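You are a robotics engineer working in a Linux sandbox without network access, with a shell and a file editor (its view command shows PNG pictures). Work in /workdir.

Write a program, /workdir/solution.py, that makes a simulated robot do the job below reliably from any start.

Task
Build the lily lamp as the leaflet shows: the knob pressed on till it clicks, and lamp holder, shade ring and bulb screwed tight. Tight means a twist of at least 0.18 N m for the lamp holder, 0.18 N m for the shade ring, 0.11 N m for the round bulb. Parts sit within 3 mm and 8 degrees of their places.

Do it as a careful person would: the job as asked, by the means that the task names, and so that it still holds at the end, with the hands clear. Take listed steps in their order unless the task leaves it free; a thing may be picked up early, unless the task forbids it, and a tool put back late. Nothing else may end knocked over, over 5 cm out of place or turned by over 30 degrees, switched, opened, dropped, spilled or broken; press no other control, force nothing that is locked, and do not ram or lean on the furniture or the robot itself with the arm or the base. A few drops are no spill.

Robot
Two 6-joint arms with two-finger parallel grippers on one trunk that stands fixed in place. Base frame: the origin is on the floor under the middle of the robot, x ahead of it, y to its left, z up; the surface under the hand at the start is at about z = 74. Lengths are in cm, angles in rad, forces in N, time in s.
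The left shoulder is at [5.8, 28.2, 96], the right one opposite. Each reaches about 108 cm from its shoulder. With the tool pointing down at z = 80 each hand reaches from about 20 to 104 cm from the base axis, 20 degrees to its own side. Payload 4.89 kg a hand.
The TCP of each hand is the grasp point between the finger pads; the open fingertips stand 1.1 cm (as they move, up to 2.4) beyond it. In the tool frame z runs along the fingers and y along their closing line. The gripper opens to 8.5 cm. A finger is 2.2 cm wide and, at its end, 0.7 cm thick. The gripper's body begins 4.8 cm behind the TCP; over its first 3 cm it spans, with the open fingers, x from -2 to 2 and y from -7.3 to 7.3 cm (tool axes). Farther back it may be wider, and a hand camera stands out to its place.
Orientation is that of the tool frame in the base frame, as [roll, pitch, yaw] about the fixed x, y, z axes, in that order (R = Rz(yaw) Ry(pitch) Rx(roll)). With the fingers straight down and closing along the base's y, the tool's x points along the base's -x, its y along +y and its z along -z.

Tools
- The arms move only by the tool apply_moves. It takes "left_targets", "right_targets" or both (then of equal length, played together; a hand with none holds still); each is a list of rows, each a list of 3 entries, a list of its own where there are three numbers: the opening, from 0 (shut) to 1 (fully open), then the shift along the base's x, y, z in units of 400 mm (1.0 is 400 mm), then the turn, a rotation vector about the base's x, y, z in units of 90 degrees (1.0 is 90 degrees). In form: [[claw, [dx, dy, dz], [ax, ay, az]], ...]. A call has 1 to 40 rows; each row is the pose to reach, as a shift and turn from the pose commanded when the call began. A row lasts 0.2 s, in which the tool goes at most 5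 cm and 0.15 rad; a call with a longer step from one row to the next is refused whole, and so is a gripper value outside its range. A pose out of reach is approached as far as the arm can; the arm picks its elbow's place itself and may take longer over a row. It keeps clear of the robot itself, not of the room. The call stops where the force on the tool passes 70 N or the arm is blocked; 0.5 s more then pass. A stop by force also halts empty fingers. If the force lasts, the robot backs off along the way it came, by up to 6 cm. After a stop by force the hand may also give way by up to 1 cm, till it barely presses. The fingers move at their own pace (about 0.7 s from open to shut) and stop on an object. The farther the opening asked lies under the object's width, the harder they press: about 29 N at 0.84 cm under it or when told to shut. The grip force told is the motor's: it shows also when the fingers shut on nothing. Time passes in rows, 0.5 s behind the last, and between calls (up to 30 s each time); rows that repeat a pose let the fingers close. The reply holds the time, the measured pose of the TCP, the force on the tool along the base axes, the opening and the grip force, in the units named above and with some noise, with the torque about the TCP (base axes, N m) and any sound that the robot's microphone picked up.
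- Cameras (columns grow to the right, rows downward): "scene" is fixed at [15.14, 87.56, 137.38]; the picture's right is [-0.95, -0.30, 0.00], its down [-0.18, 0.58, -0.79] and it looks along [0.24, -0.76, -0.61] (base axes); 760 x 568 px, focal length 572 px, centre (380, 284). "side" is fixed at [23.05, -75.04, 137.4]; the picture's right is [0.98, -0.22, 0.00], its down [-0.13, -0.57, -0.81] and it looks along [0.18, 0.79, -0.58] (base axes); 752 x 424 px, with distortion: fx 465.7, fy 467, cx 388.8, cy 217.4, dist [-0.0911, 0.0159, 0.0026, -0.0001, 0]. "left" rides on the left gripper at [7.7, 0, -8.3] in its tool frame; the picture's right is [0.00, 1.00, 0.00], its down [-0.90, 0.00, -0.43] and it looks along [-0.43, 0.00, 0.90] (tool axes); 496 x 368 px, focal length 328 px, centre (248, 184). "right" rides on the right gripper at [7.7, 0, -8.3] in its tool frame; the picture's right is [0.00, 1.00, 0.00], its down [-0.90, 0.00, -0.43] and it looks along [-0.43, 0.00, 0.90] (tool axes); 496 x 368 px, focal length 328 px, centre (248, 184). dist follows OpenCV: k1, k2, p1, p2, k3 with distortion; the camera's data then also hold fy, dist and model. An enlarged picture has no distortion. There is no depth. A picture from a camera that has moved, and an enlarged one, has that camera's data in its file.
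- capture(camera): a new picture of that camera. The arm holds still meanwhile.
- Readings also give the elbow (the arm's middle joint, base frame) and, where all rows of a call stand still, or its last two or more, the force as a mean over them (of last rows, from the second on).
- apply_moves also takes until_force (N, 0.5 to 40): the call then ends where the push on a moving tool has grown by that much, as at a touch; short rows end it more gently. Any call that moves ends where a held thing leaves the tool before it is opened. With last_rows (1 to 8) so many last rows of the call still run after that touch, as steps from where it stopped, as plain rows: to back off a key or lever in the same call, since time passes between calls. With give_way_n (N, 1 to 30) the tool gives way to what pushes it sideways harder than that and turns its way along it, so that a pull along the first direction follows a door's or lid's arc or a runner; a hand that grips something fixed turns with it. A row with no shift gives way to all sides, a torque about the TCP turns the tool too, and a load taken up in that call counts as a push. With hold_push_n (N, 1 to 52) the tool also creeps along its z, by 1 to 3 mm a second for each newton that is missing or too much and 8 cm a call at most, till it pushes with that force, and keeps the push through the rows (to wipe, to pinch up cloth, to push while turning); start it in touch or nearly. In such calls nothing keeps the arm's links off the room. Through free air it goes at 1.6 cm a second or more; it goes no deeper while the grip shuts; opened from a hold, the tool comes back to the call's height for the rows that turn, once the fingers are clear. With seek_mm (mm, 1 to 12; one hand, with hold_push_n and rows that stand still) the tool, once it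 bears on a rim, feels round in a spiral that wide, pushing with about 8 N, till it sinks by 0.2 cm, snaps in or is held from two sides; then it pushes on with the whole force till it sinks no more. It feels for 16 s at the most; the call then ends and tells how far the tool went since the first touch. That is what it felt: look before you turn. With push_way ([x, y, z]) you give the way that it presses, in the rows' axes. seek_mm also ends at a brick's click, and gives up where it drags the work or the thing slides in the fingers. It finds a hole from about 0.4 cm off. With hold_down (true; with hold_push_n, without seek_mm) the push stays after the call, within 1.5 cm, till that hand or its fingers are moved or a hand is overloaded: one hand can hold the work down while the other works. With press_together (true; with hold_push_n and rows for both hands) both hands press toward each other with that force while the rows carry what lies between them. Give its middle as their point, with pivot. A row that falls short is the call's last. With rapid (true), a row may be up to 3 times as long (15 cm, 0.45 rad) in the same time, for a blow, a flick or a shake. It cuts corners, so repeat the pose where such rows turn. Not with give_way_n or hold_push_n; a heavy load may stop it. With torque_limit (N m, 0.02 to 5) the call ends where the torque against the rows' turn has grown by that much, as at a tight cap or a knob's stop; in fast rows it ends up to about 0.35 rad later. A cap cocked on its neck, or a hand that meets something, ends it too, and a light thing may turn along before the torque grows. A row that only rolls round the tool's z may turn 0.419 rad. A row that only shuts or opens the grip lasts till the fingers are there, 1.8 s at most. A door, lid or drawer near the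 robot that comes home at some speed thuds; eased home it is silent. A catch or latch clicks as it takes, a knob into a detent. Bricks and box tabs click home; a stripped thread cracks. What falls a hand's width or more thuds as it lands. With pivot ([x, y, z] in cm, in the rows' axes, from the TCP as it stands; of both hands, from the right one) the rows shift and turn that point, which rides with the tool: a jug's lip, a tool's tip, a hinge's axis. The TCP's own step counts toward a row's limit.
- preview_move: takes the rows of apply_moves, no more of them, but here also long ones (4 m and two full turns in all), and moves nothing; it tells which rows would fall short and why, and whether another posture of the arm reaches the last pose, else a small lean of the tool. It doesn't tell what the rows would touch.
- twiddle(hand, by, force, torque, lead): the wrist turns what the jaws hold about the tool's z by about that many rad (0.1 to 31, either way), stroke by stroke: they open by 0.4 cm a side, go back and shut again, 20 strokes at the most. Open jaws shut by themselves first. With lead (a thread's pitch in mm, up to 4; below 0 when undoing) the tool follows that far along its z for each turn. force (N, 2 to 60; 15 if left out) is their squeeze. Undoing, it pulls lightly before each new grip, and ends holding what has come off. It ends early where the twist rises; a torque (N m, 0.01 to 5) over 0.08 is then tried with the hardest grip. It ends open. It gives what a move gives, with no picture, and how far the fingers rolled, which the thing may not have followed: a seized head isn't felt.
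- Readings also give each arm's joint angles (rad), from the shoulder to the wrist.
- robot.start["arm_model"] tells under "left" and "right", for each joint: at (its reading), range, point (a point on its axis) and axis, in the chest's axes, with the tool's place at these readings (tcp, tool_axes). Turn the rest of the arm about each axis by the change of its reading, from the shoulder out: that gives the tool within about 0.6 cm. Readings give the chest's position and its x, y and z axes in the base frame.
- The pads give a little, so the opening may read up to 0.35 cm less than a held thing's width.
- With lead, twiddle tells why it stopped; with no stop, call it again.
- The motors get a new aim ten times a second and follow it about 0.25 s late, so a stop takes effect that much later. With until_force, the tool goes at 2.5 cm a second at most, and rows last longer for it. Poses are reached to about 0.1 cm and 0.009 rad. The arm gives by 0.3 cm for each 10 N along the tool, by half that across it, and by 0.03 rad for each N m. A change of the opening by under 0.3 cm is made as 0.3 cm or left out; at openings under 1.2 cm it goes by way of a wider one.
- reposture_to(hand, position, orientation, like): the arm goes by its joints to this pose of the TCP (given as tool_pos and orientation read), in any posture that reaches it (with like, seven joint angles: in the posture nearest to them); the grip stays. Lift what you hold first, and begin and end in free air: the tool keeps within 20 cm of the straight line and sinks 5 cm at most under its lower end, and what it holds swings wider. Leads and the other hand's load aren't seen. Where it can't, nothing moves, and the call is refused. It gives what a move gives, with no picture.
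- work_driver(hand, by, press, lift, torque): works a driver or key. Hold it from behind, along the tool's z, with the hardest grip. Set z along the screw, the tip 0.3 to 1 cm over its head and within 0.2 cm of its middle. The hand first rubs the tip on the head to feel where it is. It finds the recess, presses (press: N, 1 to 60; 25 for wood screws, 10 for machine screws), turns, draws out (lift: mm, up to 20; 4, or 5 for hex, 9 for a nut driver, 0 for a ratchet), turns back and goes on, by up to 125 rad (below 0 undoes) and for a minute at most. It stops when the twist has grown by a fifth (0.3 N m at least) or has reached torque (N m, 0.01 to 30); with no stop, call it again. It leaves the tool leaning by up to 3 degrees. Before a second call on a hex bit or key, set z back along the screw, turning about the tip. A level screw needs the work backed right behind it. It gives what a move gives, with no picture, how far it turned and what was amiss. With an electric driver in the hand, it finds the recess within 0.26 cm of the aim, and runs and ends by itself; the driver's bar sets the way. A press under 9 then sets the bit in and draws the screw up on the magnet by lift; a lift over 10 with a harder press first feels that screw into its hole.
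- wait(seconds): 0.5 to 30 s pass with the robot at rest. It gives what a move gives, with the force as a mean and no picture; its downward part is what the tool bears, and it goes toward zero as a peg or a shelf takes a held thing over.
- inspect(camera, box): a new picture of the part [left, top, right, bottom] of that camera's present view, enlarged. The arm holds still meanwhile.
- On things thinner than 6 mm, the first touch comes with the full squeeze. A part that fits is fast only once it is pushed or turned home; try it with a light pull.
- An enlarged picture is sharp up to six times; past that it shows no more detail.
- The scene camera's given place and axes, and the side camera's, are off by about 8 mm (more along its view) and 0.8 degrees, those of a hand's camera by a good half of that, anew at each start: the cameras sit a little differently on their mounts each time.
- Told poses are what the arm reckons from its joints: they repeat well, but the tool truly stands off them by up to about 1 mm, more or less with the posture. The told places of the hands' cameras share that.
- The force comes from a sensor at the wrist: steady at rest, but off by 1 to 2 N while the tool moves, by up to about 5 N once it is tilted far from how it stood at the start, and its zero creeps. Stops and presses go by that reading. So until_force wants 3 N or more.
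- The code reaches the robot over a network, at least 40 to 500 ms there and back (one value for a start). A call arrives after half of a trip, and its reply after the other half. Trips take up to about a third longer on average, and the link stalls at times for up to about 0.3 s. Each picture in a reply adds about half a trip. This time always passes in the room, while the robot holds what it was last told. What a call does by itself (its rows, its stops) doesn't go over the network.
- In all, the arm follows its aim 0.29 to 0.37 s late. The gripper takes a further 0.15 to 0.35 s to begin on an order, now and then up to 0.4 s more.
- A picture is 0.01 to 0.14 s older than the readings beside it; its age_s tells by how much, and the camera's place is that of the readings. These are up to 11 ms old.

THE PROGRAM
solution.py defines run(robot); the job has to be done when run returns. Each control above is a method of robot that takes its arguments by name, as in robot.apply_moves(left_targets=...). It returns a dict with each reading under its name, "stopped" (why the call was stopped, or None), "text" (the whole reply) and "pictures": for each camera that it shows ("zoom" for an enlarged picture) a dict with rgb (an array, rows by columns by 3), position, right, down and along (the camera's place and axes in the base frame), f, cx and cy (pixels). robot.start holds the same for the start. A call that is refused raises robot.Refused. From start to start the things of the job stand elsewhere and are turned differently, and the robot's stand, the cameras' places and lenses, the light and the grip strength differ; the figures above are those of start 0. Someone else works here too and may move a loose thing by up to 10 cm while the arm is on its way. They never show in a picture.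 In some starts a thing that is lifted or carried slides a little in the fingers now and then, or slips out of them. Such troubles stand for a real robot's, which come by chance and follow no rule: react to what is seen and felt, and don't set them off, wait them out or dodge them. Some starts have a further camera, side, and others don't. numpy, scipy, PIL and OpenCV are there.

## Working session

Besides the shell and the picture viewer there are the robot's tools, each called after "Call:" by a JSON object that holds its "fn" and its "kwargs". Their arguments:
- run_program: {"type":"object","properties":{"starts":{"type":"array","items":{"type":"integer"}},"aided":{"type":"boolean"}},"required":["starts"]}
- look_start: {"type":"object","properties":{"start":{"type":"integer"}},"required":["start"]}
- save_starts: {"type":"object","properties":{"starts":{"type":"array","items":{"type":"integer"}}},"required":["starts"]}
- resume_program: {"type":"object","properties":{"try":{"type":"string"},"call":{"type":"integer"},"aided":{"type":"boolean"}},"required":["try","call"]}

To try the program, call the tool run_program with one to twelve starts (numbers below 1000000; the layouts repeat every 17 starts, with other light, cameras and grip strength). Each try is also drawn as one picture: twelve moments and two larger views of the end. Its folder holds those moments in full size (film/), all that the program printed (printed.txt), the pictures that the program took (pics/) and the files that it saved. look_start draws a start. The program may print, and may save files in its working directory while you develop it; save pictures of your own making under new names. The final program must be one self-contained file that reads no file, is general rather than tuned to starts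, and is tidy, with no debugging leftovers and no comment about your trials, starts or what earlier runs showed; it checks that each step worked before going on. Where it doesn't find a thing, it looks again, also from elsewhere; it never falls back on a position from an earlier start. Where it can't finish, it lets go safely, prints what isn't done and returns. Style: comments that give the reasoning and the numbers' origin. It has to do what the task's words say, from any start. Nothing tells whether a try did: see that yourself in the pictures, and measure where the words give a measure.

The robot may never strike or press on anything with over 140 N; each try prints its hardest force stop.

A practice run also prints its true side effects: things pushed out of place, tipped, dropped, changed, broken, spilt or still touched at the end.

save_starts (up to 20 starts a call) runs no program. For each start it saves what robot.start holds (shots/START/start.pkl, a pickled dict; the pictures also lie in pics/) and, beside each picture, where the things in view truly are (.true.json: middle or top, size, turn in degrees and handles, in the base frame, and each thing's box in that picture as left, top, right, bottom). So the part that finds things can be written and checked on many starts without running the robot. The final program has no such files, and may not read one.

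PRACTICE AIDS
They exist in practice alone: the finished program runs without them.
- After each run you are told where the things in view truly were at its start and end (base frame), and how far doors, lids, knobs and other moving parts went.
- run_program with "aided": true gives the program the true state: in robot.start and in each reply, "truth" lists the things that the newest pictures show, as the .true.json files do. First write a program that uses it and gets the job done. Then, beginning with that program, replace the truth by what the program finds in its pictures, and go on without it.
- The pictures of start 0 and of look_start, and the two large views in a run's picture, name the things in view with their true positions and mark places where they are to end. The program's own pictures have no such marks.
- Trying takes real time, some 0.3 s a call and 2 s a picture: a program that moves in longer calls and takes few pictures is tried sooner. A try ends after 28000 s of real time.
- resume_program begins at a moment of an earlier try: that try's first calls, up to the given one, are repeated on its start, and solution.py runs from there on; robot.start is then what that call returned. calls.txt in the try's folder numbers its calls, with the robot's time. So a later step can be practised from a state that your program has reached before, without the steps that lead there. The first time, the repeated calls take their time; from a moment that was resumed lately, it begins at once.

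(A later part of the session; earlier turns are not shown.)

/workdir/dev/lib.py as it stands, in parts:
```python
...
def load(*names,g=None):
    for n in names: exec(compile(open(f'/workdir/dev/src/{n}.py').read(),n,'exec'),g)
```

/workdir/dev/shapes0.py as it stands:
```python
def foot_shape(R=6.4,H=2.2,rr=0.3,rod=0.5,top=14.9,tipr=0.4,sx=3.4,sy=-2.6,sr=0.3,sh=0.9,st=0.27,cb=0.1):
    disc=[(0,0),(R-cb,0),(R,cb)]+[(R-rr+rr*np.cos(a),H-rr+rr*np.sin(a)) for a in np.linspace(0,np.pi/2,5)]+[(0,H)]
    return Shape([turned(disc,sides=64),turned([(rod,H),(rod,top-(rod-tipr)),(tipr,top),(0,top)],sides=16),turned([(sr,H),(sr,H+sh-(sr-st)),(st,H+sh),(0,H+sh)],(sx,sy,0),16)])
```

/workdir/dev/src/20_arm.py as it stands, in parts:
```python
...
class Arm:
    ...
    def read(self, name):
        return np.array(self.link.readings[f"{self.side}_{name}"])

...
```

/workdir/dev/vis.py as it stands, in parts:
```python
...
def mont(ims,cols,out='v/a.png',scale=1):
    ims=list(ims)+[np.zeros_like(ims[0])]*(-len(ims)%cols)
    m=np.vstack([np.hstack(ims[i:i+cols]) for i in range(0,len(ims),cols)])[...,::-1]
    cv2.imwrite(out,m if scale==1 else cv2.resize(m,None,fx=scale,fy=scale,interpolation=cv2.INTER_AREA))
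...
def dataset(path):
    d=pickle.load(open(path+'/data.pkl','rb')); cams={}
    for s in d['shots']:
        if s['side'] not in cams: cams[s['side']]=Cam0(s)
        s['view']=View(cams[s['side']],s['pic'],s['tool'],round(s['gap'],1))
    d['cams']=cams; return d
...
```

```bash
cd /workdir && cat dev/vis.py dev/partfit.py dev/partfit2.py dev/shapefit.py dev/cal0.py
```

```text
# offline helpers: exec'd after the modules
import pickle,glob,time
np.set_printoptions(precision=3, suppress=True, linewidth=200)
def mont(ims,cols,out='v/a.png',scale=1):
    ims=list(ims)+[np.zeros_like(ims[0])]*(-len(ims)%cols)
    m=np.vstack([np.hstack(ims[i:i+cols]) for i in range(0,len(ims),cols)])[...,::-1]
    cv2.imwrite(out,m if scale==1 else cv2.resize(m,None,fx=scale,fy=scale,interpolation=cv2.INTER_AREA))
def overlay(view,items,label='',k=1,gamma=1):
    im=cv2.resize((255*(view.rgb/255)**gamma).astype(np.uint8),None,fx=k,fy=k,interpolation=cv2.INTER_CUBIC)
    for i,(s,T) in enumerate(items):
        p,w=visible_lines(view,s,T,[x for j,x in enumerate(items) if j!=i])
        for u,v in (view.project(carry(T,p))+0.5)*k-0.5: cv2.circle(im,(int(u*16),int(v*16)),12,(0,255,255),-1,cv2.LINE_AA,4)
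    cv2.putText(im,label,(3,14),0,0.5,(0,0,0),3); cv2.putText(im,label,(3,14),0,0.5,(255,255,0),1)
    return im
class Cam0:
    def __init__(s,shot):
        p=shot['pic']; s.told=inverse(shot['tool'])@pose(p['position'],np.array([p['right'],p['down'],p['along']]).T); s.mount=s.told.copy()
def dataset(path):
    d=pickle.load(open(path+'/data.pkl','rb')); cams={}
    for s in d['shots']:
        if s['side'] not in cams: cams[s['side']]=Cam0(s)
        s['view']=View(cams[s['side']],s['pic'],s['tool'],round(s['gap'],1))
    d['cams']=cams; return d
RUNS=sorted(p[:-9] for p in glob.glob('runs/01[45]_*/data.pkl'))
import sys
exec(open('dev/shapefit.py').read().split("if __name__")[0])
MO=pickle.load(open('dev/mounts.pkl','rb'))
NAMES={'stem sleeve':'sleeve','stem leaf':'leaf','green star calyx':'calyx','large petal whorl':'large','medium petal whorl':'medium','small petal whorl':'small','lamp holder':'holder','shade ring':'ring','round bulb':'bulb','dimmer knob':'knob','lamp foot':'foot'}
def truth_pose(t):
    k=NAMES[t['name']]; c=np.array(t['centre'],float); y=t['yaw']*DEG; h=t['size'][2]
    if k=='bulb': R=rot((0,0,y))@rot((0,-t['tilt']*DEG,0))
    elif k=='sleeve' and t['tilt']>80: R=rot((0,0,y))@rot((np.pi/2,0,0))
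    else: R=rot((0,0,y))
    return pose(c-R@[{'leaf':4.05,'calyx':0.52}.get(k,0),0,h/2],R)
def instances(kinds=None):
    out=[]
    for r in RUNS:
        d=dataset(r)
        for side,c in d['cams'].items(): c.mount=MO[r,side]
        last=None
        for s in d['shots']:
            if not s['tag'].startswith('close') or (kinds and NAMES[s['tag'][6:]] not in kinds): continue
            v=s['view']; c=[t for t in s['truth'] if t['name']==s['tag'][6:]]
            if not c: continue
            t=min(c,key=lambda t:norm(v.project(np.array(t['centre']))-v.size/2))
            if last and last['t']['name']==t['name'] and norm(np.subtract(last['t']['centre'],t['centre']))<1: last['views'].append(v)
            else: last=dict(t=t,views=[v],kind=NAMES[t['name']],run=r,T=truth_pose(t)); out.append(last)
    return out
U=np.array([0,.06,.12,.2,.3,.42,.55,.68,.8,.89,.96,1])
def petal_rows(P):
    r=P['hr']-0.1+(P['R']-P['hr']+0.1)*U
    rib=P['z0']+P['z1']*U+P['z2']*U**2+P['z3']*U**3+P['z5']*U**6
    w=np.array([P[f'w{i}'] for i in range(11)]+[0.03])
    return np.stack([r,w,rib+w*(P['c0']+P['c1']*U)+w*w*P['c2'],rib],1)
def petal_make(n):
    def make(**P):
        g=petals(n,petal_rows(P))
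        return [tube(P['hr'],P['hh'],P['bore'],P['mouth'])]+[h for x in g for h in (x[:,:3],x[:,2:]+[0,0,1e-3])]
    return make
def pet(hr,bore,mouth,R,W,neck,z):
    w=W*np.interp(U,[0,.08,.15,.3,.45,.6,.75,.9,1],[0,0,.2,.68,.95,1,.85,.45,0]); w=np.maximum(w,neck)
    return dict(hr=hr,hh=1.2,bore=bore,mouth=mouth,R=R,z0=0.15,z1=z[0],z2=z[1],z3=0,z5=0,c0=0.15,c1=0,c2=0,**{f'w{i}':w[i] for i in range(11)})
def sleeve(r,h,bore,mouth): return [tube(r,h,bore,mouth)]
def knob(r,r2,rt,h,h1,h2,bore,mouth): return [turned([(0,1.0),(bore,1.0),(bore,0.1),(mouth,0),(r2-0.05,0),(r,0.1),(r,h1),(r2,h1+0.02),(r2-0.01,h2),(rt,h),(0,h)])]
def holder(rf,hf,r,rt,h,bore,mouth,ht): return [turned([(0,1.0),(0.45,1.0),(0.45,0.12),(0.57,0),(rf,0),(rf,hf),(r,hf),(r,ht),(r,h-0.08),(rt,h),(mouth,h),(bore,h-0.12),(bore,h-1.4),(0,h-1.4)])]
def bulb(r0,rc,hc,rn,rn2,hn,G,zc,a0,r3,h3):
    return [turned([(0,0),(r0,0),(rc,0.2),(rc,hc),(rn,hc+0.01),(rn2,hn),(r3,h3)]+[(G*np.cos(a),zc+G*np.sin(a)) for a in np.linspace(a0,np.pi/2,10)])]
MODELS=dict(
 sleeve=(sleeve,dict(r=1.1,h=2.8,bore=0.54,mouth=0.65),None),
 ring=(sleeve,dict(r=2.07,h=1.2,bore=1.37,mouth=1.48),None),
 knob=(knob,dict(r=1.1,r2=1.06,rt=0.97,h=1.6,h1=1.1,h2=1.4,bore=0.28,mouth=0.4),['r','r2','rt','h','h1','h2']),
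 holder=(holder,dict(rf=2.1,hf=0.55,r=1.32,rt=1.25,h=4.9,bore=0.7,mouth=0.82,ht=3.1),['rf','hf','r','rt','h','bore','mouth']),
 bulb=(bulb,dict(r0=0.45,rc=0.66,hc=1.2,rn=0.82,rn2=0.95,hn=2.1,G=2.05,zc=4.55,a0=-0.5,r3=1.4,h3=2.85),['r0','rc','hc','rn','rn2','hn','G','zc','r3']),
 leaf=(petal_make(1),pet(1.2,0.54,0.65,9.3,2.2,0.35,(4.2,-2.0)),None),
 calyx=(petal_make(5),pet(1.3,0.54,0.65,5.42,1.25,0.35,(0.6,0)),None),
 large=(petal_make(6),pet(2.04,1.42,1.55,10.25,2.8,0.4,(1.8,1.8)),None),
 medium=(petal_make(6),pet(2.04,1.42,1.55,8.65,2.55,0.4,(1.8,2.4)),None),
 small=(petal_make(6),pet(2.04,1.42,1.55,7.05,2.3,0.4,(1.5,3.1)),None))
if __name__=='__main__':
    try: FIT=pickle.load(open('dev/fit.pkl','rb'))
    except: FIT={}
    ALL=instances(sys.argv[1:]); ims=[]
    for kind in sys.argv[1:]:
        make,P,free=MODELS[kind]; P=dict(P); free=free or list(P); groups=[]
        for I in [I for I in ALL if I['kind']==kind and (I['t']['tilt']==0 or kind=='bulb' or I['t']['tilt']==90)][:14]:
            T0=I['T']
            if I['t']['tilt']==0: T0[2,3]=74.9 if T0[2,3]>74.5 else 74.0
            fr=I['t']['tilt']>0
            groups.append(dict(scene=lambda x,I=I,T0=T0:[(v,shift(*x[:3])@T0@spin(*x[3:])) for v in I['views']],doubt=[.1,.1,.1 if fr else .01,.02 if fr else 1e-4,.02 if fr else 1e-4,.01],x=np.zeros(6),I=I))
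        print(kind,len(groups))
        if 'w0' in P:
            bundle(make,P,[k for k in free if k not in('hr','hh','bore','mouth','z3','z5','c1','c2')],groups,[0.3,0.15,0.08],quiet=True,sig=0.3)
            bundle(make,P,free,groups,[0.05,0.05,0.03],quiet=True,sig=0.3)
        else: bundle(make,P,free,groups,[0.06,0.04,0.03],quiet=True)
        bundle(make,P,free,groups,[0.025]); X=np.array([g['x'] for g in groups]); print(X.mean(0),X.std(0))
        if 'w0' in P: print(np.round(petal_rows(P),2).tolist())
        FIT[kind]=P; S=Shape(make(**P))
        ims+=[overlay(v,[(S,T)],kind,gamma=0.6 if kind in('ring','holder','sleeve') else 1) for v,T in groups[2]['scene'](groups[2]['x'])]
    pickle.dump(FIT,open('dev/fit.pkl','wb')); mont(ims,4)
exec(open('dev/partfit.py').read().split("if __name__=='__main__':\n    try")[0])
FIT=pickle.load(open('dev/fit.pkl','rb')); ims=[]
ALL=instances(['bulb','ring','small','medium','large','calyx'])
for kind in ['bulb','ring','small','medium','large','calyx']:
    make,P,free=MODELS[kind]; free=free or list(P); P=dict(FIT[kind] if kind!='bulb' else P); groups=[]
    if kind=='small':
        P=dict(FIT['medium']); P.update(R=7.02,z1=-0.9,z2=3.6,z3=0.5,z5=1.2); P.update({f'w{i}':w for i,w in enumerate([.58,.54,.58,.78,1.2,1.72,2.1,2.2,2.0,1.55,0.9])})
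    for I in [I for I in ALL if I['kind']==kind and (I['t']['tilt']==0 or kind=='bulb')][:14]:
        T0=I['T']; fr=kind=='bulb'
        if fr:
            S=Shape(make(**P)); best=[]
            for az in np.arange(0,360,20)*DEG:
                R=rot((0,0,az))@rot((0,-I['t']['tilt']*DEG,0)); T=pose(I['t']['centre']-R@[0,0,3.3],R)
                sc=lambda x:[(v,S,shift(*x[:3])@T@spin(*x[3:]),()) for v in I['views']]
                x,w=fit_edges(sc,[.1,.1,.1,.1,.1,.001],[.3,.1,.04]); best.append((w.mean(),az,sc(x)[0][2]))
            T0=max(best,key=lambda b:b[0])[2]
        else: T0[2,3]=74.9 if T0[2,3]>74.5 else 74.0
        groups.append(dict(scene=lambda x,I=I,T0=T0:[(v,shift(*x[:3])@T0@spin(*x[3:])) for v in I['views']],doubt=[.1,.1,.1 if fr else .01,.02 if fr else 1e-4,.02 if fr else 1e-4,.01],x=np.zeros(6),I=I))
    print(kind,len(groups))
    if 'w0' in P:
        if kind!='calyx': P.update(hr=2.05,hh=1.17,bore=1.39,mouth=1.52)
        bundle(make,P,[k for k in free if k not in('hr','hh','bore','mouth')],groups,[0.2,0.2,0.15,0.1,0.1,0.06,0.06,0.04] if kind=='small' else [0.06]*5+[0.04],quiet=True,sig=0.5)
    elif kind=='ring':
        P.update(r=2.08,h=1.18,bore=1.39,mouth=1.52); bundle(make,P,['r'],groups,[0.05,0.03],quiet=True)
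    else: bundle(make,P,free,groups,[0.06,0.04,0.03],quiet=True)
    bundle(make,P,free,groups,[0.02],iters=3); X=np.array([g['x'] for g in groups]); print(X.mean(0),X.std(0))
    if 'w0' in P: print(np.round(petal_rows(P),2).tolist())
    FIT[kind]=P; S=Shape(make(**P))
    if kind in('bulb','ring','small','calyx'): ims+=[overlay(v,[(S,T)],kind,gamma=0.6 if kind in('ring','holder','sleeve') else 1) for v,T in groups[2]['scene'](groups[2]['x'])]
pickle.dump(FIT,open('dev/fit2.pkl','wb')); mont(ims,4)
# offline: fit shape parameters to many views
for f in ('00_head','10_shapes','15_hand','20_arm','30_edges'): exec(open(f'dev/src/{f}.py').read())
exec(open('dev/vis.py').read())
NOM=pose([7.69,0,-8.3],Rotation.from_matrix(np.array([[0,-0.9028,-0.43],[1,0,0],[0,-0.43,0.9028]])).as_matrix())
def raw(grids): return np.vstack([g.reshape(-1,3) for g in grids])
def bundle(make,P,free,groups,reaches,iters=2,sig=0.15,quiet=False):
    """make(**P)->grids; groups: dicts with scene(x)->[(view,T)], doubt, x"""
    P0=dict(P)
    for reach in reaches:
      for it in range(iters):
        grids=make(**P); S=Shape(grids); R0=raw(grids)
        from scipy.spatial import cKDTree
        idx=cKDTree(R0).query(S.points)[1]
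        dV=np.stack([(raw(make(**{**P,k:P[k]+1e-4}))-R0)[idx]/1e-4 for k in free],-1)
        A=np.eye(len(free))/sig**2*0.05; b=np.array([P0[k]-P[k] for k in free])/sig**2*0.05; keep=[]; ws=[]
        for g in groups:
            x=g['x']; n=len(x); fr=lambda x:[inverse(v.eye)@T for v,T in g['scene'](x)]
            nud=[fr(x+1e-4*e) for e in np.eye(n)]; J=[];m=[];w=[]
            for i,(v,T) in enumerate(g['scene'](x)):
                pts,ways=visible_lines(v,S,T)
                if not len(pts): continue
                a,c=S.points[S.edges[:,0]],S.points[S.edges[:,1]]; L=norm(c-a)
                E=np.argmin(norm(pts[:,None]-a)+norm(pts[:,None]-c)-L,1); sh=norm(pts-a[E])/L[E]
                dP=dV[S.edges[E,0]]*(1-sh)[:,None,None]+dV[S.edges[E,1]]*sh[:,None,None]
                M=inverse(v.eye)@T; seen=carry(M,pts); px=v.pixels(seen); nr=unit(v.pixels(carry(M,pts+0.01*ways))-px)[:,::-1]*[1,-1]
                wide=max(1,reach*v.focal/seen[:,2].mean()); miss,good=seek_edges(v,px,nr,wide)
                Jl=[((v.pixels(carry(N[i],pts))-px)*nr).sum(1)/1e-4 for N in nud]
                Jg=[((v.pixels(carry(M,pts+1e-4*dP[...,k]))-px)*nr).sum(1)/1e-4 for k in range(len(free))]
                J.append(np.stack(Jl+Jg,1)); m.append(miss); w.append(good/wide**2); ws.append(good)
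            if not J: continue
            J=np.vstack(J); m=np.hstack(m); w=np.hstack(w); H=J.T@(J*w[:,None]); r=J.T@(w*m); D=np.asarray(g['doubt'],float)**-2
            Hll=H[:n,:n]+np.diag(D); rl=r[:n]-x*D; K=np.linalg.solve(Hll,H[:n,n:]); k0=np.linalg.solve(Hll,rl)
            A+=H[n:,n:]-H[n:,:n]@K; b+=r[n:]-H[n:,:n]@k0; keep.append((g,K,k0))
        d=np.linalg.solve(A,b); d=np.clip(d,-2*reach,2*reach)
        for k,dk in zip(free,d): P[k]+=dk
        for g,K,k0 in keep: g['x']=g['x']+k0-K@d
      if not quiet: print(reach,'w %.3f'%np.hstack(ws).mean(),' '.join(f'{k}={P[k]:.3f}' for k in free),flush=True)
    return P
def foot_grids(R,H,rr,rod,top,tipr,sx,sy,sr,sh,st,cb,ch):
    disc=[(0,0),(R-cb,0),(R,0.1)]+[(R-rr+rr*np.cos(a),H-rr+rr*np.sin(a)) for a in np.linspace(0,np.pi/2,5)]+[(0,H)]
    return [turned(disc,sides=64),turned([(rod,H),(rod,top-ch),(tipr,top),(0,top)],sides=16),turned([(sr,H),(sr,H+sh-0.04),(st,H+sh),(0,H+sh)],(sx,sy,0),16)]
if __name__=='__main__':
    groups=[]
    for r in RUNS:
        d=dataset(r); t=[t for t in d['truth'] if t['name']=='lamp foot'][0]; T0=upright([*t['centre'][:2],74.9],t['yaw']*DEG)
        for side in d['cams']:
            V=[s['view'] for s in d['shots'] if s['side']==side and s['tag']=='calib']
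            def scene(x,cam=d['cams'][side],V=V,T0=T0):
                cam.mount=NOM@pose(x[:3],rot(x[3:6])); T=shift(x[6],x[7],x[9])@T0@spin(z=x[8]); return [(v,T) for v in V]
            groups.append(dict(scene=scene,doubt=[.5]*3+[.01]*3+[1,1,.003,0.01],x=np.zeros(10),key=(r,side)))
    P=dict(R=6.4,H=2.2,rr=0.3,rod=0.5,top=15.0,tipr=0.4,sx=3.4,sy=-2.6,sr=0.3,sh=0.9,st=0.26,cb=0.1,ch=0.1)
    bundle(foot_grids,P,['sx'],groups,[0.6,0.3,0.15,0.07],sig=1e-4)
    bundle(foot_grids,P,['R','rr','rod','top','tipr','sx','sy','sr','sh','st'],groups,[0.06,0.04,0.03,0.03])
    X=np.array([g['x'] for g in groups]); print(X.mean(0),X.std(0))
    pickle.dump({g['key']:NOM@pose(g['x'][:3],rot(g['x'][3:6])) for g in groups},open('dev/mounts.pkl','wb'))
for f in ('00_head','10_shapes','15_hand','20_arm','30_edges'): exec(open(f'dev/src/{f}.py').read())
exec(open('dev/vis.py').read()); exec(open('dev/shapes0.py').read())
foot=foot_shape()
NOM=pose([7.69,0,-8.3],np.array([[0,-0.9028,-0.43],[1,0,0],[0,-0.43,0.9028]])); NOM[:3,:3]=Rotation.from_matrix(NOM[:3,:3]).as_matrix()
def calibrate(d,side,variant=1,foot=foot):
    V=[s for s in d['shots'] if s['side']==side and s['tag']=='calib']; cam=d['cams'][side]
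    t=[t for t in d['truth'] if t['name']=='lamp foot'][0]; T0=upright([*t['centre'][:2],74.9],t['yaw']*DEG)
    allv=[s for s in d['shots'] if s['side']==side]
    cams=[pose(s['pic']['position'],Rotation.from_matrix(np.array([s['pic'][k] for k in ('right','down','along')]).T).as_matrix())@inverse(NOM) for s in allv]
    e=np.mean([c[:3,3]-s['tool'][:3,3] for c,s in zip(cams,allv)],0)
    for c,s in zip(cams,allv):
        s['view'].tool=[s['tool'],pose(s['tool'][:3,3],c[:3,:3]),pose(c[:3,3]-e,c[:3,:3])][variant]
    def scene(x):
        cam.mount=NOM@pose(x[:3],rot(x[3:6])); T=shift(x[6],x[7])@T0@spin(z=x[8])
        return [(s['view'],foot,T,()) for s in V]
    x,w=fit_edges(scene,[.5]*3+[.01]*3+[1,1,.05],[0.6,0.3,0.15,0.07,0.04]); T=scene(x)[0][2]
    offs=[]
    for s in V:
        y,_=fit_edges(lambda y:[(s['view'],foot,shift(y[0],y[1])@T,())],[1,1],[0.07,0.04]); offs.append(y)
    return x,w,T,np.array(offs),e,V
if __name__=='__main__':
  ims=[]
  for r in RUNS[2:7]:
    d=dataset(r)
    for side in ('left','right'):
      for variant in (0,1,2):
        t0=time.time(); x,w,T,offs,e,V=calibrate(d,side,variant)
        print(r[5:],side,variant,len(V),x[:3],x[3:6]/DEG,x[6:],'w %.2f'%w.mean(),'scatter',offs.std(0),'e',e if variant==0 else '','%.1fs'%(time.time()-t0))
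    if len(ims)<4: ims+=[overlay(s['view'],[(foot,T)],k=2) for s in V[1:3]]
  mont(ims,2)
```

```bash
cd /workdir && cat dev/x1h.py dev/x2.py; cat dev/mont.py; ls shots/0 shots/0/pics; cat shots/0/pics/000_scene.true.json | head -80
```

```text
np.set_printoptions(precision=3, suppress=True, linewidth=200)
def tipof(g): return np.interp(g,[0,1.2,2.2,3.2,4.2,5.5,8.5],[2.39,2.43,2.41,2.33,2.21,2.0,1.1])
def D(p,yaw=0,lean=0): return upright(p,yaw*DEG)@spin(y=-lean*DEG)@FINGERS_DOWN
def show(a,tag):
    print(tag,'t',a.link.readings['t'],'p',a.pose[:3,3],'roll %.2f'%a.roll,'F',a.read('contact_force'),'M',a.read('moment'),'gap',a.gap,a.link.sounds); a.link.sounds=[]
def tr(l,*names):
    r=l.call('capture',camera='scene')
    o=[(t['name'][:9],t['centre'],t['yaw'],t['tilt']) for t in r['truth'] if any(n in t['name'] for n in names) and 'lily' not in t['name']]
    print('   ',o); return o
def travel(a,T,z=106):
    A=a.pose; A2=A.copy(); A2[2,3]=max(z,A[2,3]); B=T.copy(); B[2,3]=max(z,T[2,3])
    a.follow(a.line(A,A2)+a.arc(A2,B)+a.line(B,T))
def park(a): travel(a,D([45,-50*a.sign,112]))
def screw(a,w,name,centre,goal,strokes=9,limit=0.1,push=4):
    for i in range(strokes):
        if i or a.opening>0:
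            a.set_fingers(w+0.8); a.twist(-2.9-a.roll)
            T=a.pose; T=pose([*centre,T[2,3]],rot(between(T[:3,2],-UP))@T[:3,:3]); a.go(T); a.set_fingers(0)
        st=a.twist(2.9-a.roll,hold_push_n=push,torque_limit=limit); show(a,'turn '+str(st)[:60])
        tr(a.link,name,'whorl')
        if st: break
    ramp(a,goal); tr(a.link,'foot','leaf','calyx','whorl',name)
def ramp(a,goal,n=30,d=0.04):
    o=[]
    for k in range(n):
        a.twist(d); o.append((round(float(a.roll),3),float(a.read('moment')[2]),*a.link.sounds)); a.link.sounds=[]
        if -a.read('moment')[2]>goal: break
    print('ramp',o)
def zoom(l,cam,at,half):
    c=l.call('capture',camera=cam)['pictures'][cam]; q=np.array(at)-c['position']; z=q@c['along']; f=c['f']; u=c['cx']+f*(q@c['right'])/z; v=c['cy']+f*(q@c['down'])/z; H,W=c['rgb'].shape[:2]
    a=f*half/z; b=a*W/H
    l.call('inspect',camera=cam,box=[int(max(0,u-b)),int(max(0,v-a)),int(min(W,u+b)),int(min(H,v+a))])
import pickle
CAMP=np.array([7.7,0,-8.3]); CAMR=np.array([[0,-0.903,-0.43],[1,0,0],[0,-0.43,0.903]])
def view_pose(at,dist,yaw,lean,px=(248,130)):
    T=D([0,0,0],yaw,lean); ray=CAMR@unit(np.array([(px[0]-248)/328,(px[1]-184)/328,1]))
    T[:3,3]=np.array(at)-T[:3,:3]@(CAMP+dist*ray); return T
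def run(robot):
    l=Link(robot); L=Arm(l,'left'); R=Arm(l,'right'); shots=[]; truth={}
    def snap(a,tag,at=None,half=None):
        if at is None: r=l.call('capture',camera=a.side); pic=r['pictures'][a.side]
        else:
            q=CAMR.T@(carry(inverse(a.pose),at)-CAMP); u=248+328*q[0]/q[2]; v=184+328*q[1]/q[2]; h=328*half/q[2]; w=h*496/368
            r=l.call('inspect',camera=a.side,box=[int(max(0,u-w)),int(max(0,v-h)),int(min(496,u+w)),int(min(368,v+h))]); pic=r['pictures']['zoom']
        shots.append(dict(tag=tag,side=a.side,pic=pic,tool=a.pose,gap=a.gap,truth=r['truth'],t=l.readings['t']))
        for t in r['truth']:
            k=[k for k in truth if k[0]==t['name'] and norm(np.array(k[1])-t['centre'])<1.5]
            truth[k[0] if k else (t['name'],tuple(t['centre']))]=t
    def goto(a,T):
        A=a.pose; z=max(100,min(A[2,3],T[2,3])); travel(a,T,z)
    for a in (L,R): goto(a,view_pose([56,-24*a.sign+4,75],66,90*a.sign,-16,px=(248,135))); snap(a,'far')
    F=np.array([k[1] for k in truth if k[0]=='lamp foot'][0]); F[2]=75
    for a,ys in ((L,(38,20,2)),(R,(-34,-16))):
        for y in ys:
            goto(a,view_pose(F+[-7,y,0],42,90*a.sign,-16)); snap(a,'survey')
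        park(a)
    for a in (L,R):
        for roll,dist,lean,px in ((-2.4,27,0,(248,130)),(-0.8,36,0,(130,110)),(0.8,27,0,(330,130)),(2.4,36,0,(248,170)),(0,30,20,(248,130)),(0,30,-20,(248,130))):
            at=F+[0,0,6]; y=yaw_of(a.rolled(D(at+[0,0,20]),roll)@FINGERS_DOWN)/DEG
            T=view_pose(at,dist,y,lean,px)
            if a.reaches(T) and T[2,3]>97: goto(a,T); snap(a,'calib',at,8)
        for k,t in sorted(truth.items(),key=lambda kv:kv[0][1][1]*a.sign):
            n=t['name']; c=np.array(t['centre'])
            if not any(w in n for w in ('stem','whorl','holder','calyx','shade ring','bulb','knob')) or (c[1]>F[1]+3)!=(a is L): continue
            half=max(t['size'])/2+1.5; dist=max(24,half*3)
            for yaw in (0,90*a.sign,-90*a.sign,180):
                Ts=[view_pose(c,dist,yaw+np.random.uniform(-20,20),lean) for lean in (14,-16)]
                if all(a.reaches(T) for T in Ts) and all(T[0,3]<F[0]+14 or T[2,3]>100 for T in Ts):
                    for T in Ts:
                        T[2,3]=max(T[2,3],95 if norm(T[:2,3]-F[:2])<14 else 0)
                        try: travel(a,T,96); snap(a,'close '+n,c,half)
                        except Setback as e: print(e)
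                    break
            else: print('no view',n,c)
        park(a)
    pickle.dump(dict(shots=shots,truth=list(truth.values())),open('data.pkl','wb'))
import sys,glob
from PIL import Image, ImageDraw
out=sys.argv[1]; cols=int(sys.argv[2]); fs=sys.argv[3:]
ims=[Image.open(f).convert('RGB') for f in fs]
w,h=496,368
import os
if os.environ.get('W'): w=int(os.environ['W']); h=int(w*368/496)
W=Image.new('RGB',(w*cols,h*((len(ims)+cols-1)//cols)))
for i,(im,f) in enumerate(zip(ims,fs)):
    s=min(w/im.width,h/im.height); im=im.resize((int(im.width*s),int(im.height*s)),Image.LANCZOS)
    ImageDraw.Draw(im).text((3,3),f.split('/')[-1][:-4],fill=(255,255,0),stroke_width=1,stroke_fill=(0,0,0))
    W.paste(im,((i%cols)*w,(i//cols)*h))
W.save(out)
shots/0:
pics
start.pkl

shots/0/pics:
000_left.json
000_left.png
000_left.true.json
000_right.json
000_right.png
000_right.true.json
000_scene.json
000_scene.png
000_scene.true.json
000_side.json
000_side.png
000_side.true.json
{"time_s": 0.0, "things": [{"name": "lamp foot", "centre": [49.0, 10.0, 82.4], "size": [12.8, 12.8, 15.0], "yaw": -90.0, "tilt": 0, "foot_top_z": [74.9, 89.8], "box": [293, 212, 365, 309]}, {"name": "stem sleeve", "centre": [39.7, -8.2, 76.3], "size": [2.2, 2.2, 2.8], "yaw": 4.0, "tilt": 0, "foot_top_z": [74.9, 77.7], "box": [401, 229, 412, 247]}, {"name": "stem leaf", "centre": [29.8, 48.4, 75.8], "size": [10.5, 4.4, 2.6], "yaw": 34.0, "tilt": 5, "foot_top_z": [73.9, 77.6], "box": [318, 474, 403, 507]}, {"name": "stem sleeve", "centre": [25.6, 24.1, 75.1], "size": [2.2, 2.2, 2.8], "yaw": -88.0, "tilt": 90, "foot_top_z": [73.7, 76.4], "box": [429, 358, 450, 376]}, {"name": "stem leaf", "centre": [26.6, 34.1, 75.3], "size": [10.5, 4.4, 2.6], "yaw": 100.0, "tilt": 0, "foot_top_z": [74.0, 76.6], "box": [399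, 386, 433, 440]}, {"name": "stem sleeve", "centre": [39.1, 46.0, 76.3], "size": [2.2, 2.2, 2.8], "yaw": 179.0, "tilt": 0, "foot_top_z": [74.9, 77.7], "box": [288, 440, 307, 468]}, {"name": "green star calyx", "centre": [56.5, 23.0, 75.5], "size": [9.8, 10.3, 1.2], "yaw": -90.0, "tilt": 0, "foot_top_z": [74.9, 76.1], "box": [226, 302, 290, 343]}, {"name": "large petal whorl", "centre": [51.0, 41.5, 76.8], "size": [20.5, 17.8, 3.8], "yaw": -90.0, "tilt": 0, "foot_top_z": [74.9, 78.7], "box": [149, 345, 305, 455]}, {"name": "medium petal whorl", "centre": [53.0, -8.5, 77.1], "size": [17.3, 15.3, 4.4], "yaw": -90.0, "tilt": 0, "foot_top_z": [74.9, 79.3], "box": [301, 195, 385, 242]}, {"name": "small petal whorl", "centre": [39.0, -30.3, 77.3], "size": [14.1, 13.1, 4.8], "yaw": -69.0, "tilt": 0, "foot_top_z": [74.9, 79.7], "box": [406, 164, 466, 203]}, {"name": "lamp holder", "centre": [45.7, 24.8, 77.3], "size": [4.2, 4.2, 4.9], "yaw": -119.0, "tilt": 0, "foot_top_z": [74.9, 79.8], "box": [301, 314, 328, 352]}, {"name": "shade ring", "centre": [28.8, 7.5, 75.5], "size": [4.2, 4.2, 1.2], "yaw": 46.0, "tilt": 0, "foot_top_z": [74.9, 76.1], "box": [430, 288, 455, 308]}, {"name": "round bulb", "centre": [29.5, -15.6, 76.5], "size": [4.1, 4.1, 6.6], "yaw": -137.0, "tilt": 71, "foot_top_z": [72.9, 80.1], "box": [454, 219, 474, 239]}, {"name": "dimmer knob", "centre": [38.6, 20.7, 75.7], "size": [2.2, 2.2, 1.6], "yaw": 52.0, "tilt": 0, "foot_top_z": [74.9, 76.5], "box": [358, 325, 372, 340]}, {"name": "lily lamp leaflet", "centre": [77.3, 7.4, 87.3], "size": [42.0, 19.3, 26.5], "yaw": -91.0, "tilt": 0, "foot_top_z": [74.0, 100.5], "box": [53, 106, 291, 332]}, {"name": "red plug", "centre": [67.6, -40.9, 74.7], "size": [1.4, 1.4, 4.8], "yaw": -90.0, "tilt": 90, "foot_top_z": [74.0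, 75.4], "box": [326, 158, 344, 165]}]}
```

View /workdir/start0/pics/000_scene.png

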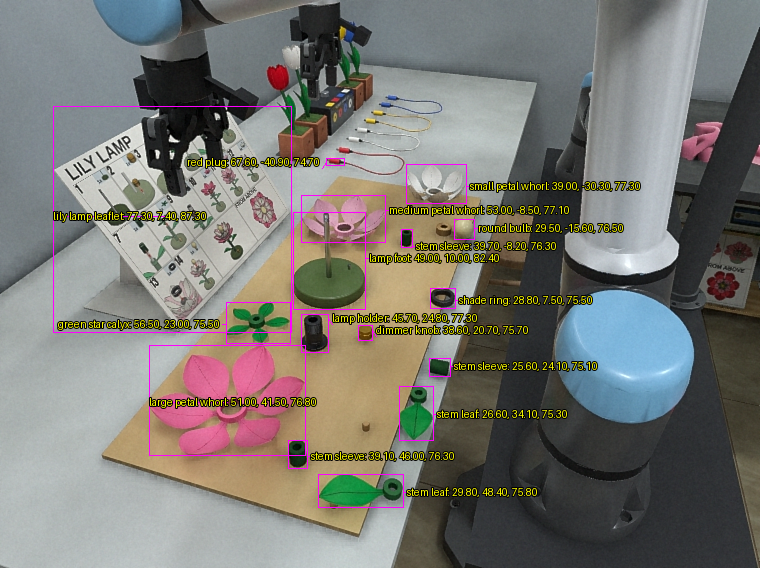

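```bash
cd /workdir && cat > /tmp/lay.py <<'E'
import json,glob
N={'stem sleeve':'S','stem leaf':'Lf','green star calyx':'C','large petal whorl':'WL','medium petal whorl':'WM','small petal whorl':'WS','lamp holder':'H','shade ring':'R','round bulb':'B','dimmer knob':'K','lamp foot':'F'}
for s in range(17):
    T={}
    for f in glob.glob(f'shots/{s}/pics/*.true.json'):
        for t in json.load(open(f))['things']:
            if t['name'] in N: T[(t['name'],tuple(t['centre']))]=t
    F=[t for t in T.values() if t['name']=='lamp foot'][0]
    print(s,'F',F['centre'][:2],F['yaw'],'|',' '.join(f"{N[t['name']]}({t['centre'][0]-F['centre'][0]:.0f},{t['centre'][1]-F['centre'][1]:.0f}"+(f",t{t['tilt']}" if t['tilt'] else '')+(',low' if t['foot_top_z'][0]<74.5 and not t['tilt'] else '')+')' for t in sorted(T.values(),key=lambda t:t['name']) if t['name']!='lamp foot'))
E
python /tmp/lay.py
cat > /tmp/m1.py <<'E'
exec(open('dev/shapefit.py').read().split("if __name__")[0])
ims=[]
for r in ['runs/015_start17','runs/015_start22','runs/015_start29','runs/015_start35']:
    d=dataset(r)
    S=[s for s in d['shots'] if s['tag'] in('far','survey')]
    ims+=[s['pic']['rgb'] for s in S][:7]+[np.zeros((368,496,3),np.uint8)]*(8-len(S[:7]))
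mont(ims[:16],4,'v/a.png'); mont(ims[16:],4,'v/b.png')
E
python /tmp/m1.py
```

```text
0 F [49.0, 10.0] -90.0 | K(-10,11) C(8,13) H(-3,15) WL(2,32) WM(4,-18) B(-20,-26,t71) R(-20,-2) WS(-10,-40) Lf(-19,38,t5) Lf(-22,24,low) S(-9,-18) S(-23,14,t90) S(-10,36)
1 F [74.0, 5.0] -90.0 | K(-18,1) C(8,13) H(-11,5) WL(2,32) WM(3,-17) B(-10,-30,t71) R(-14,12) WS(-14,-38) Lf(-16,45,t35) Lf(-17,20) S(-10,27) S(-23,29,t90) S(-20,10)
2 F [44.0, 5.0] -90.0 | K(-10,-21) C(8,13) H(-11,8) WL(2,32) WM(2,-17) B(-10,-12,t71) R(-11,-2) WS(-8,-40) Lf(-19,43) Lf(-13,29) S(-20,-1) S(-12,20) S(-23,20,t90)
3 F [49.0, 10.0] -90.0 | K(-22,21,low) C(8,13) H(-13,-10) WL(2,32) WM(4,-18) B(-21,-36,t61) R(-22,-4,t17) WS(-2,-38) Lf(-15,39) Lf(-16,24) S(-16,5) S(-9,8) S(-16,-17)
4 F [53.4, 10.6] -89.0 | K(-12,13) C(7,13) H(-19,3) WL(2,32) WM(3,-22) B(-18,-16,t71) R(-17,-31) WS(-11,-42) Lf(-14,39) Lf(-14,20) S(-7,11) S(-12,30) S(-22,9,t90)
5 F [43.8, 0.3] -90.0 | K(-16,-30) C(8,13) H(-20,-12) WL(2,32) WM(4,-18) B(-18,8,t71) R(-12,9) WS(4,-37) Lf(-22,45,t36) Lf(-18,18) S(-10,-1) S(-18,-2) S(-10,42)
6 F [74.0, 5.0] -90.0 | K(-22,-28,low) C(8,13) H(-8,-17) WL(2,32) WM(4,-18) B(-16,-32,t71) R(-15,2) WS(2,-39) Lf(-16,42,t2) Lf(-18,20) S(-15,-12) S(-12,32) S(-23,4,t90)
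7 F [53.2, 6.4] -89.0 | K(-9,-15) C(7,13) H(-6,13) WL(1,32) WM(4,-18) B(-7,-24,t71) R(-18,3) WS(-8,-40) Lf(-20,43) Lf(-17,24) S(-18,10) S(-11,36) S(-12,29)
8 F [49.0, 0.0] -90.0 | K(-22,22,low) C(8,13) H(-12,-14) WL(4,32) WM(4,-18) B(-12,4,t71) WS(-10,-42) Lf(-14,40) Lf(-16,24) S(-10,25) S(-10,18) S(-14,13)
9 F [59.0, 0.0] -90.0 | K(-10,21) C(8,13) H(-13,3) WL(2,32) WM(4,-18) B(-8,-21,t71) R(-13,14) WS(-13,-40) Lf(-17,36) Lf(-18,22) S(-24,10,t90) S(-22,-5,low) S(-13,-3)
10 F [49.0, 8.3] -90.0 | K(-11,10) C(8,13) H(-9,-18) WL(2,31) WM(4,-18) B(-17,-35,t71) R(-18,-27) WS(-6,-34) Lf(-14,35) Lf(-18,25) S(-24,17,t90) S(-11,1) S(-23,-1,t90)
11 F [44.2, -0.1] -3.0 | K(-17,9,t29) C(12,13) H(-15,-4) WL(7,32) WM(9,-18) B(7,-34,t71) R(-15,-12) WS(-6,-36) Lf(-13,40) Lf(-12,25) S(-6,10) S(-4,-15) S(-11,5)
12 F [53.6, 11.0] -90.0 | K(-11,18) C(7,13) H(-12,11) WL(2,32) WM(4,-18) B(-14,-30,t71) R(-12,-6) WS(-9,-44,t17) Lf(-15,43,t35) Lf(-20,9) S(-23,-3,t90) S(-2,14) S(-12,4)
13 F [44.0, 5.0] -90.0 | K(-6,-11) C(8,13) H(-13,-15) WL(2,32) WM(4,-18) B(-17,-9,t71) R(-20,-32) WS(0,-38) Lf(-15,39) Lf(-19,20,t6) S(-19,5) S(-2,17) S(-14,30)
14 F [49.0, 10.0] -90.0 | K(-12,-4) C(8,13) H(-20,8) WL(2,32) WM(4,-18) B(3,-37,t71) R(-22,-23,t18) WS(-13,-36) Lf(-16,36) Lf(-17,23) S(-23,-3,t90) S(-20,-14) S(-10,37)
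15 F [44.0, 10.0] -90.0 | K(-8,-15) C(8,13) H(-18,3) WL(2,32) WM(4,-18) B(-15,-34,t71) R(-21,-28,t19) WS(0,-37) Lf(-17,40) Lf(-16,23) S(-10,10) S(-20,-3) S(-13,-2)
16 F [48.8, 4.9] -90.0 | K(-12,-1) C(7,13) H(-15,-8) WL(2,32) WM(4,-18) B(-21,6,t59) R(-17,-34) WS(1,-39) Lf(-18,33) Lf(-20,21) S(-2,18) S(-8,11) S(-9,-10)
```

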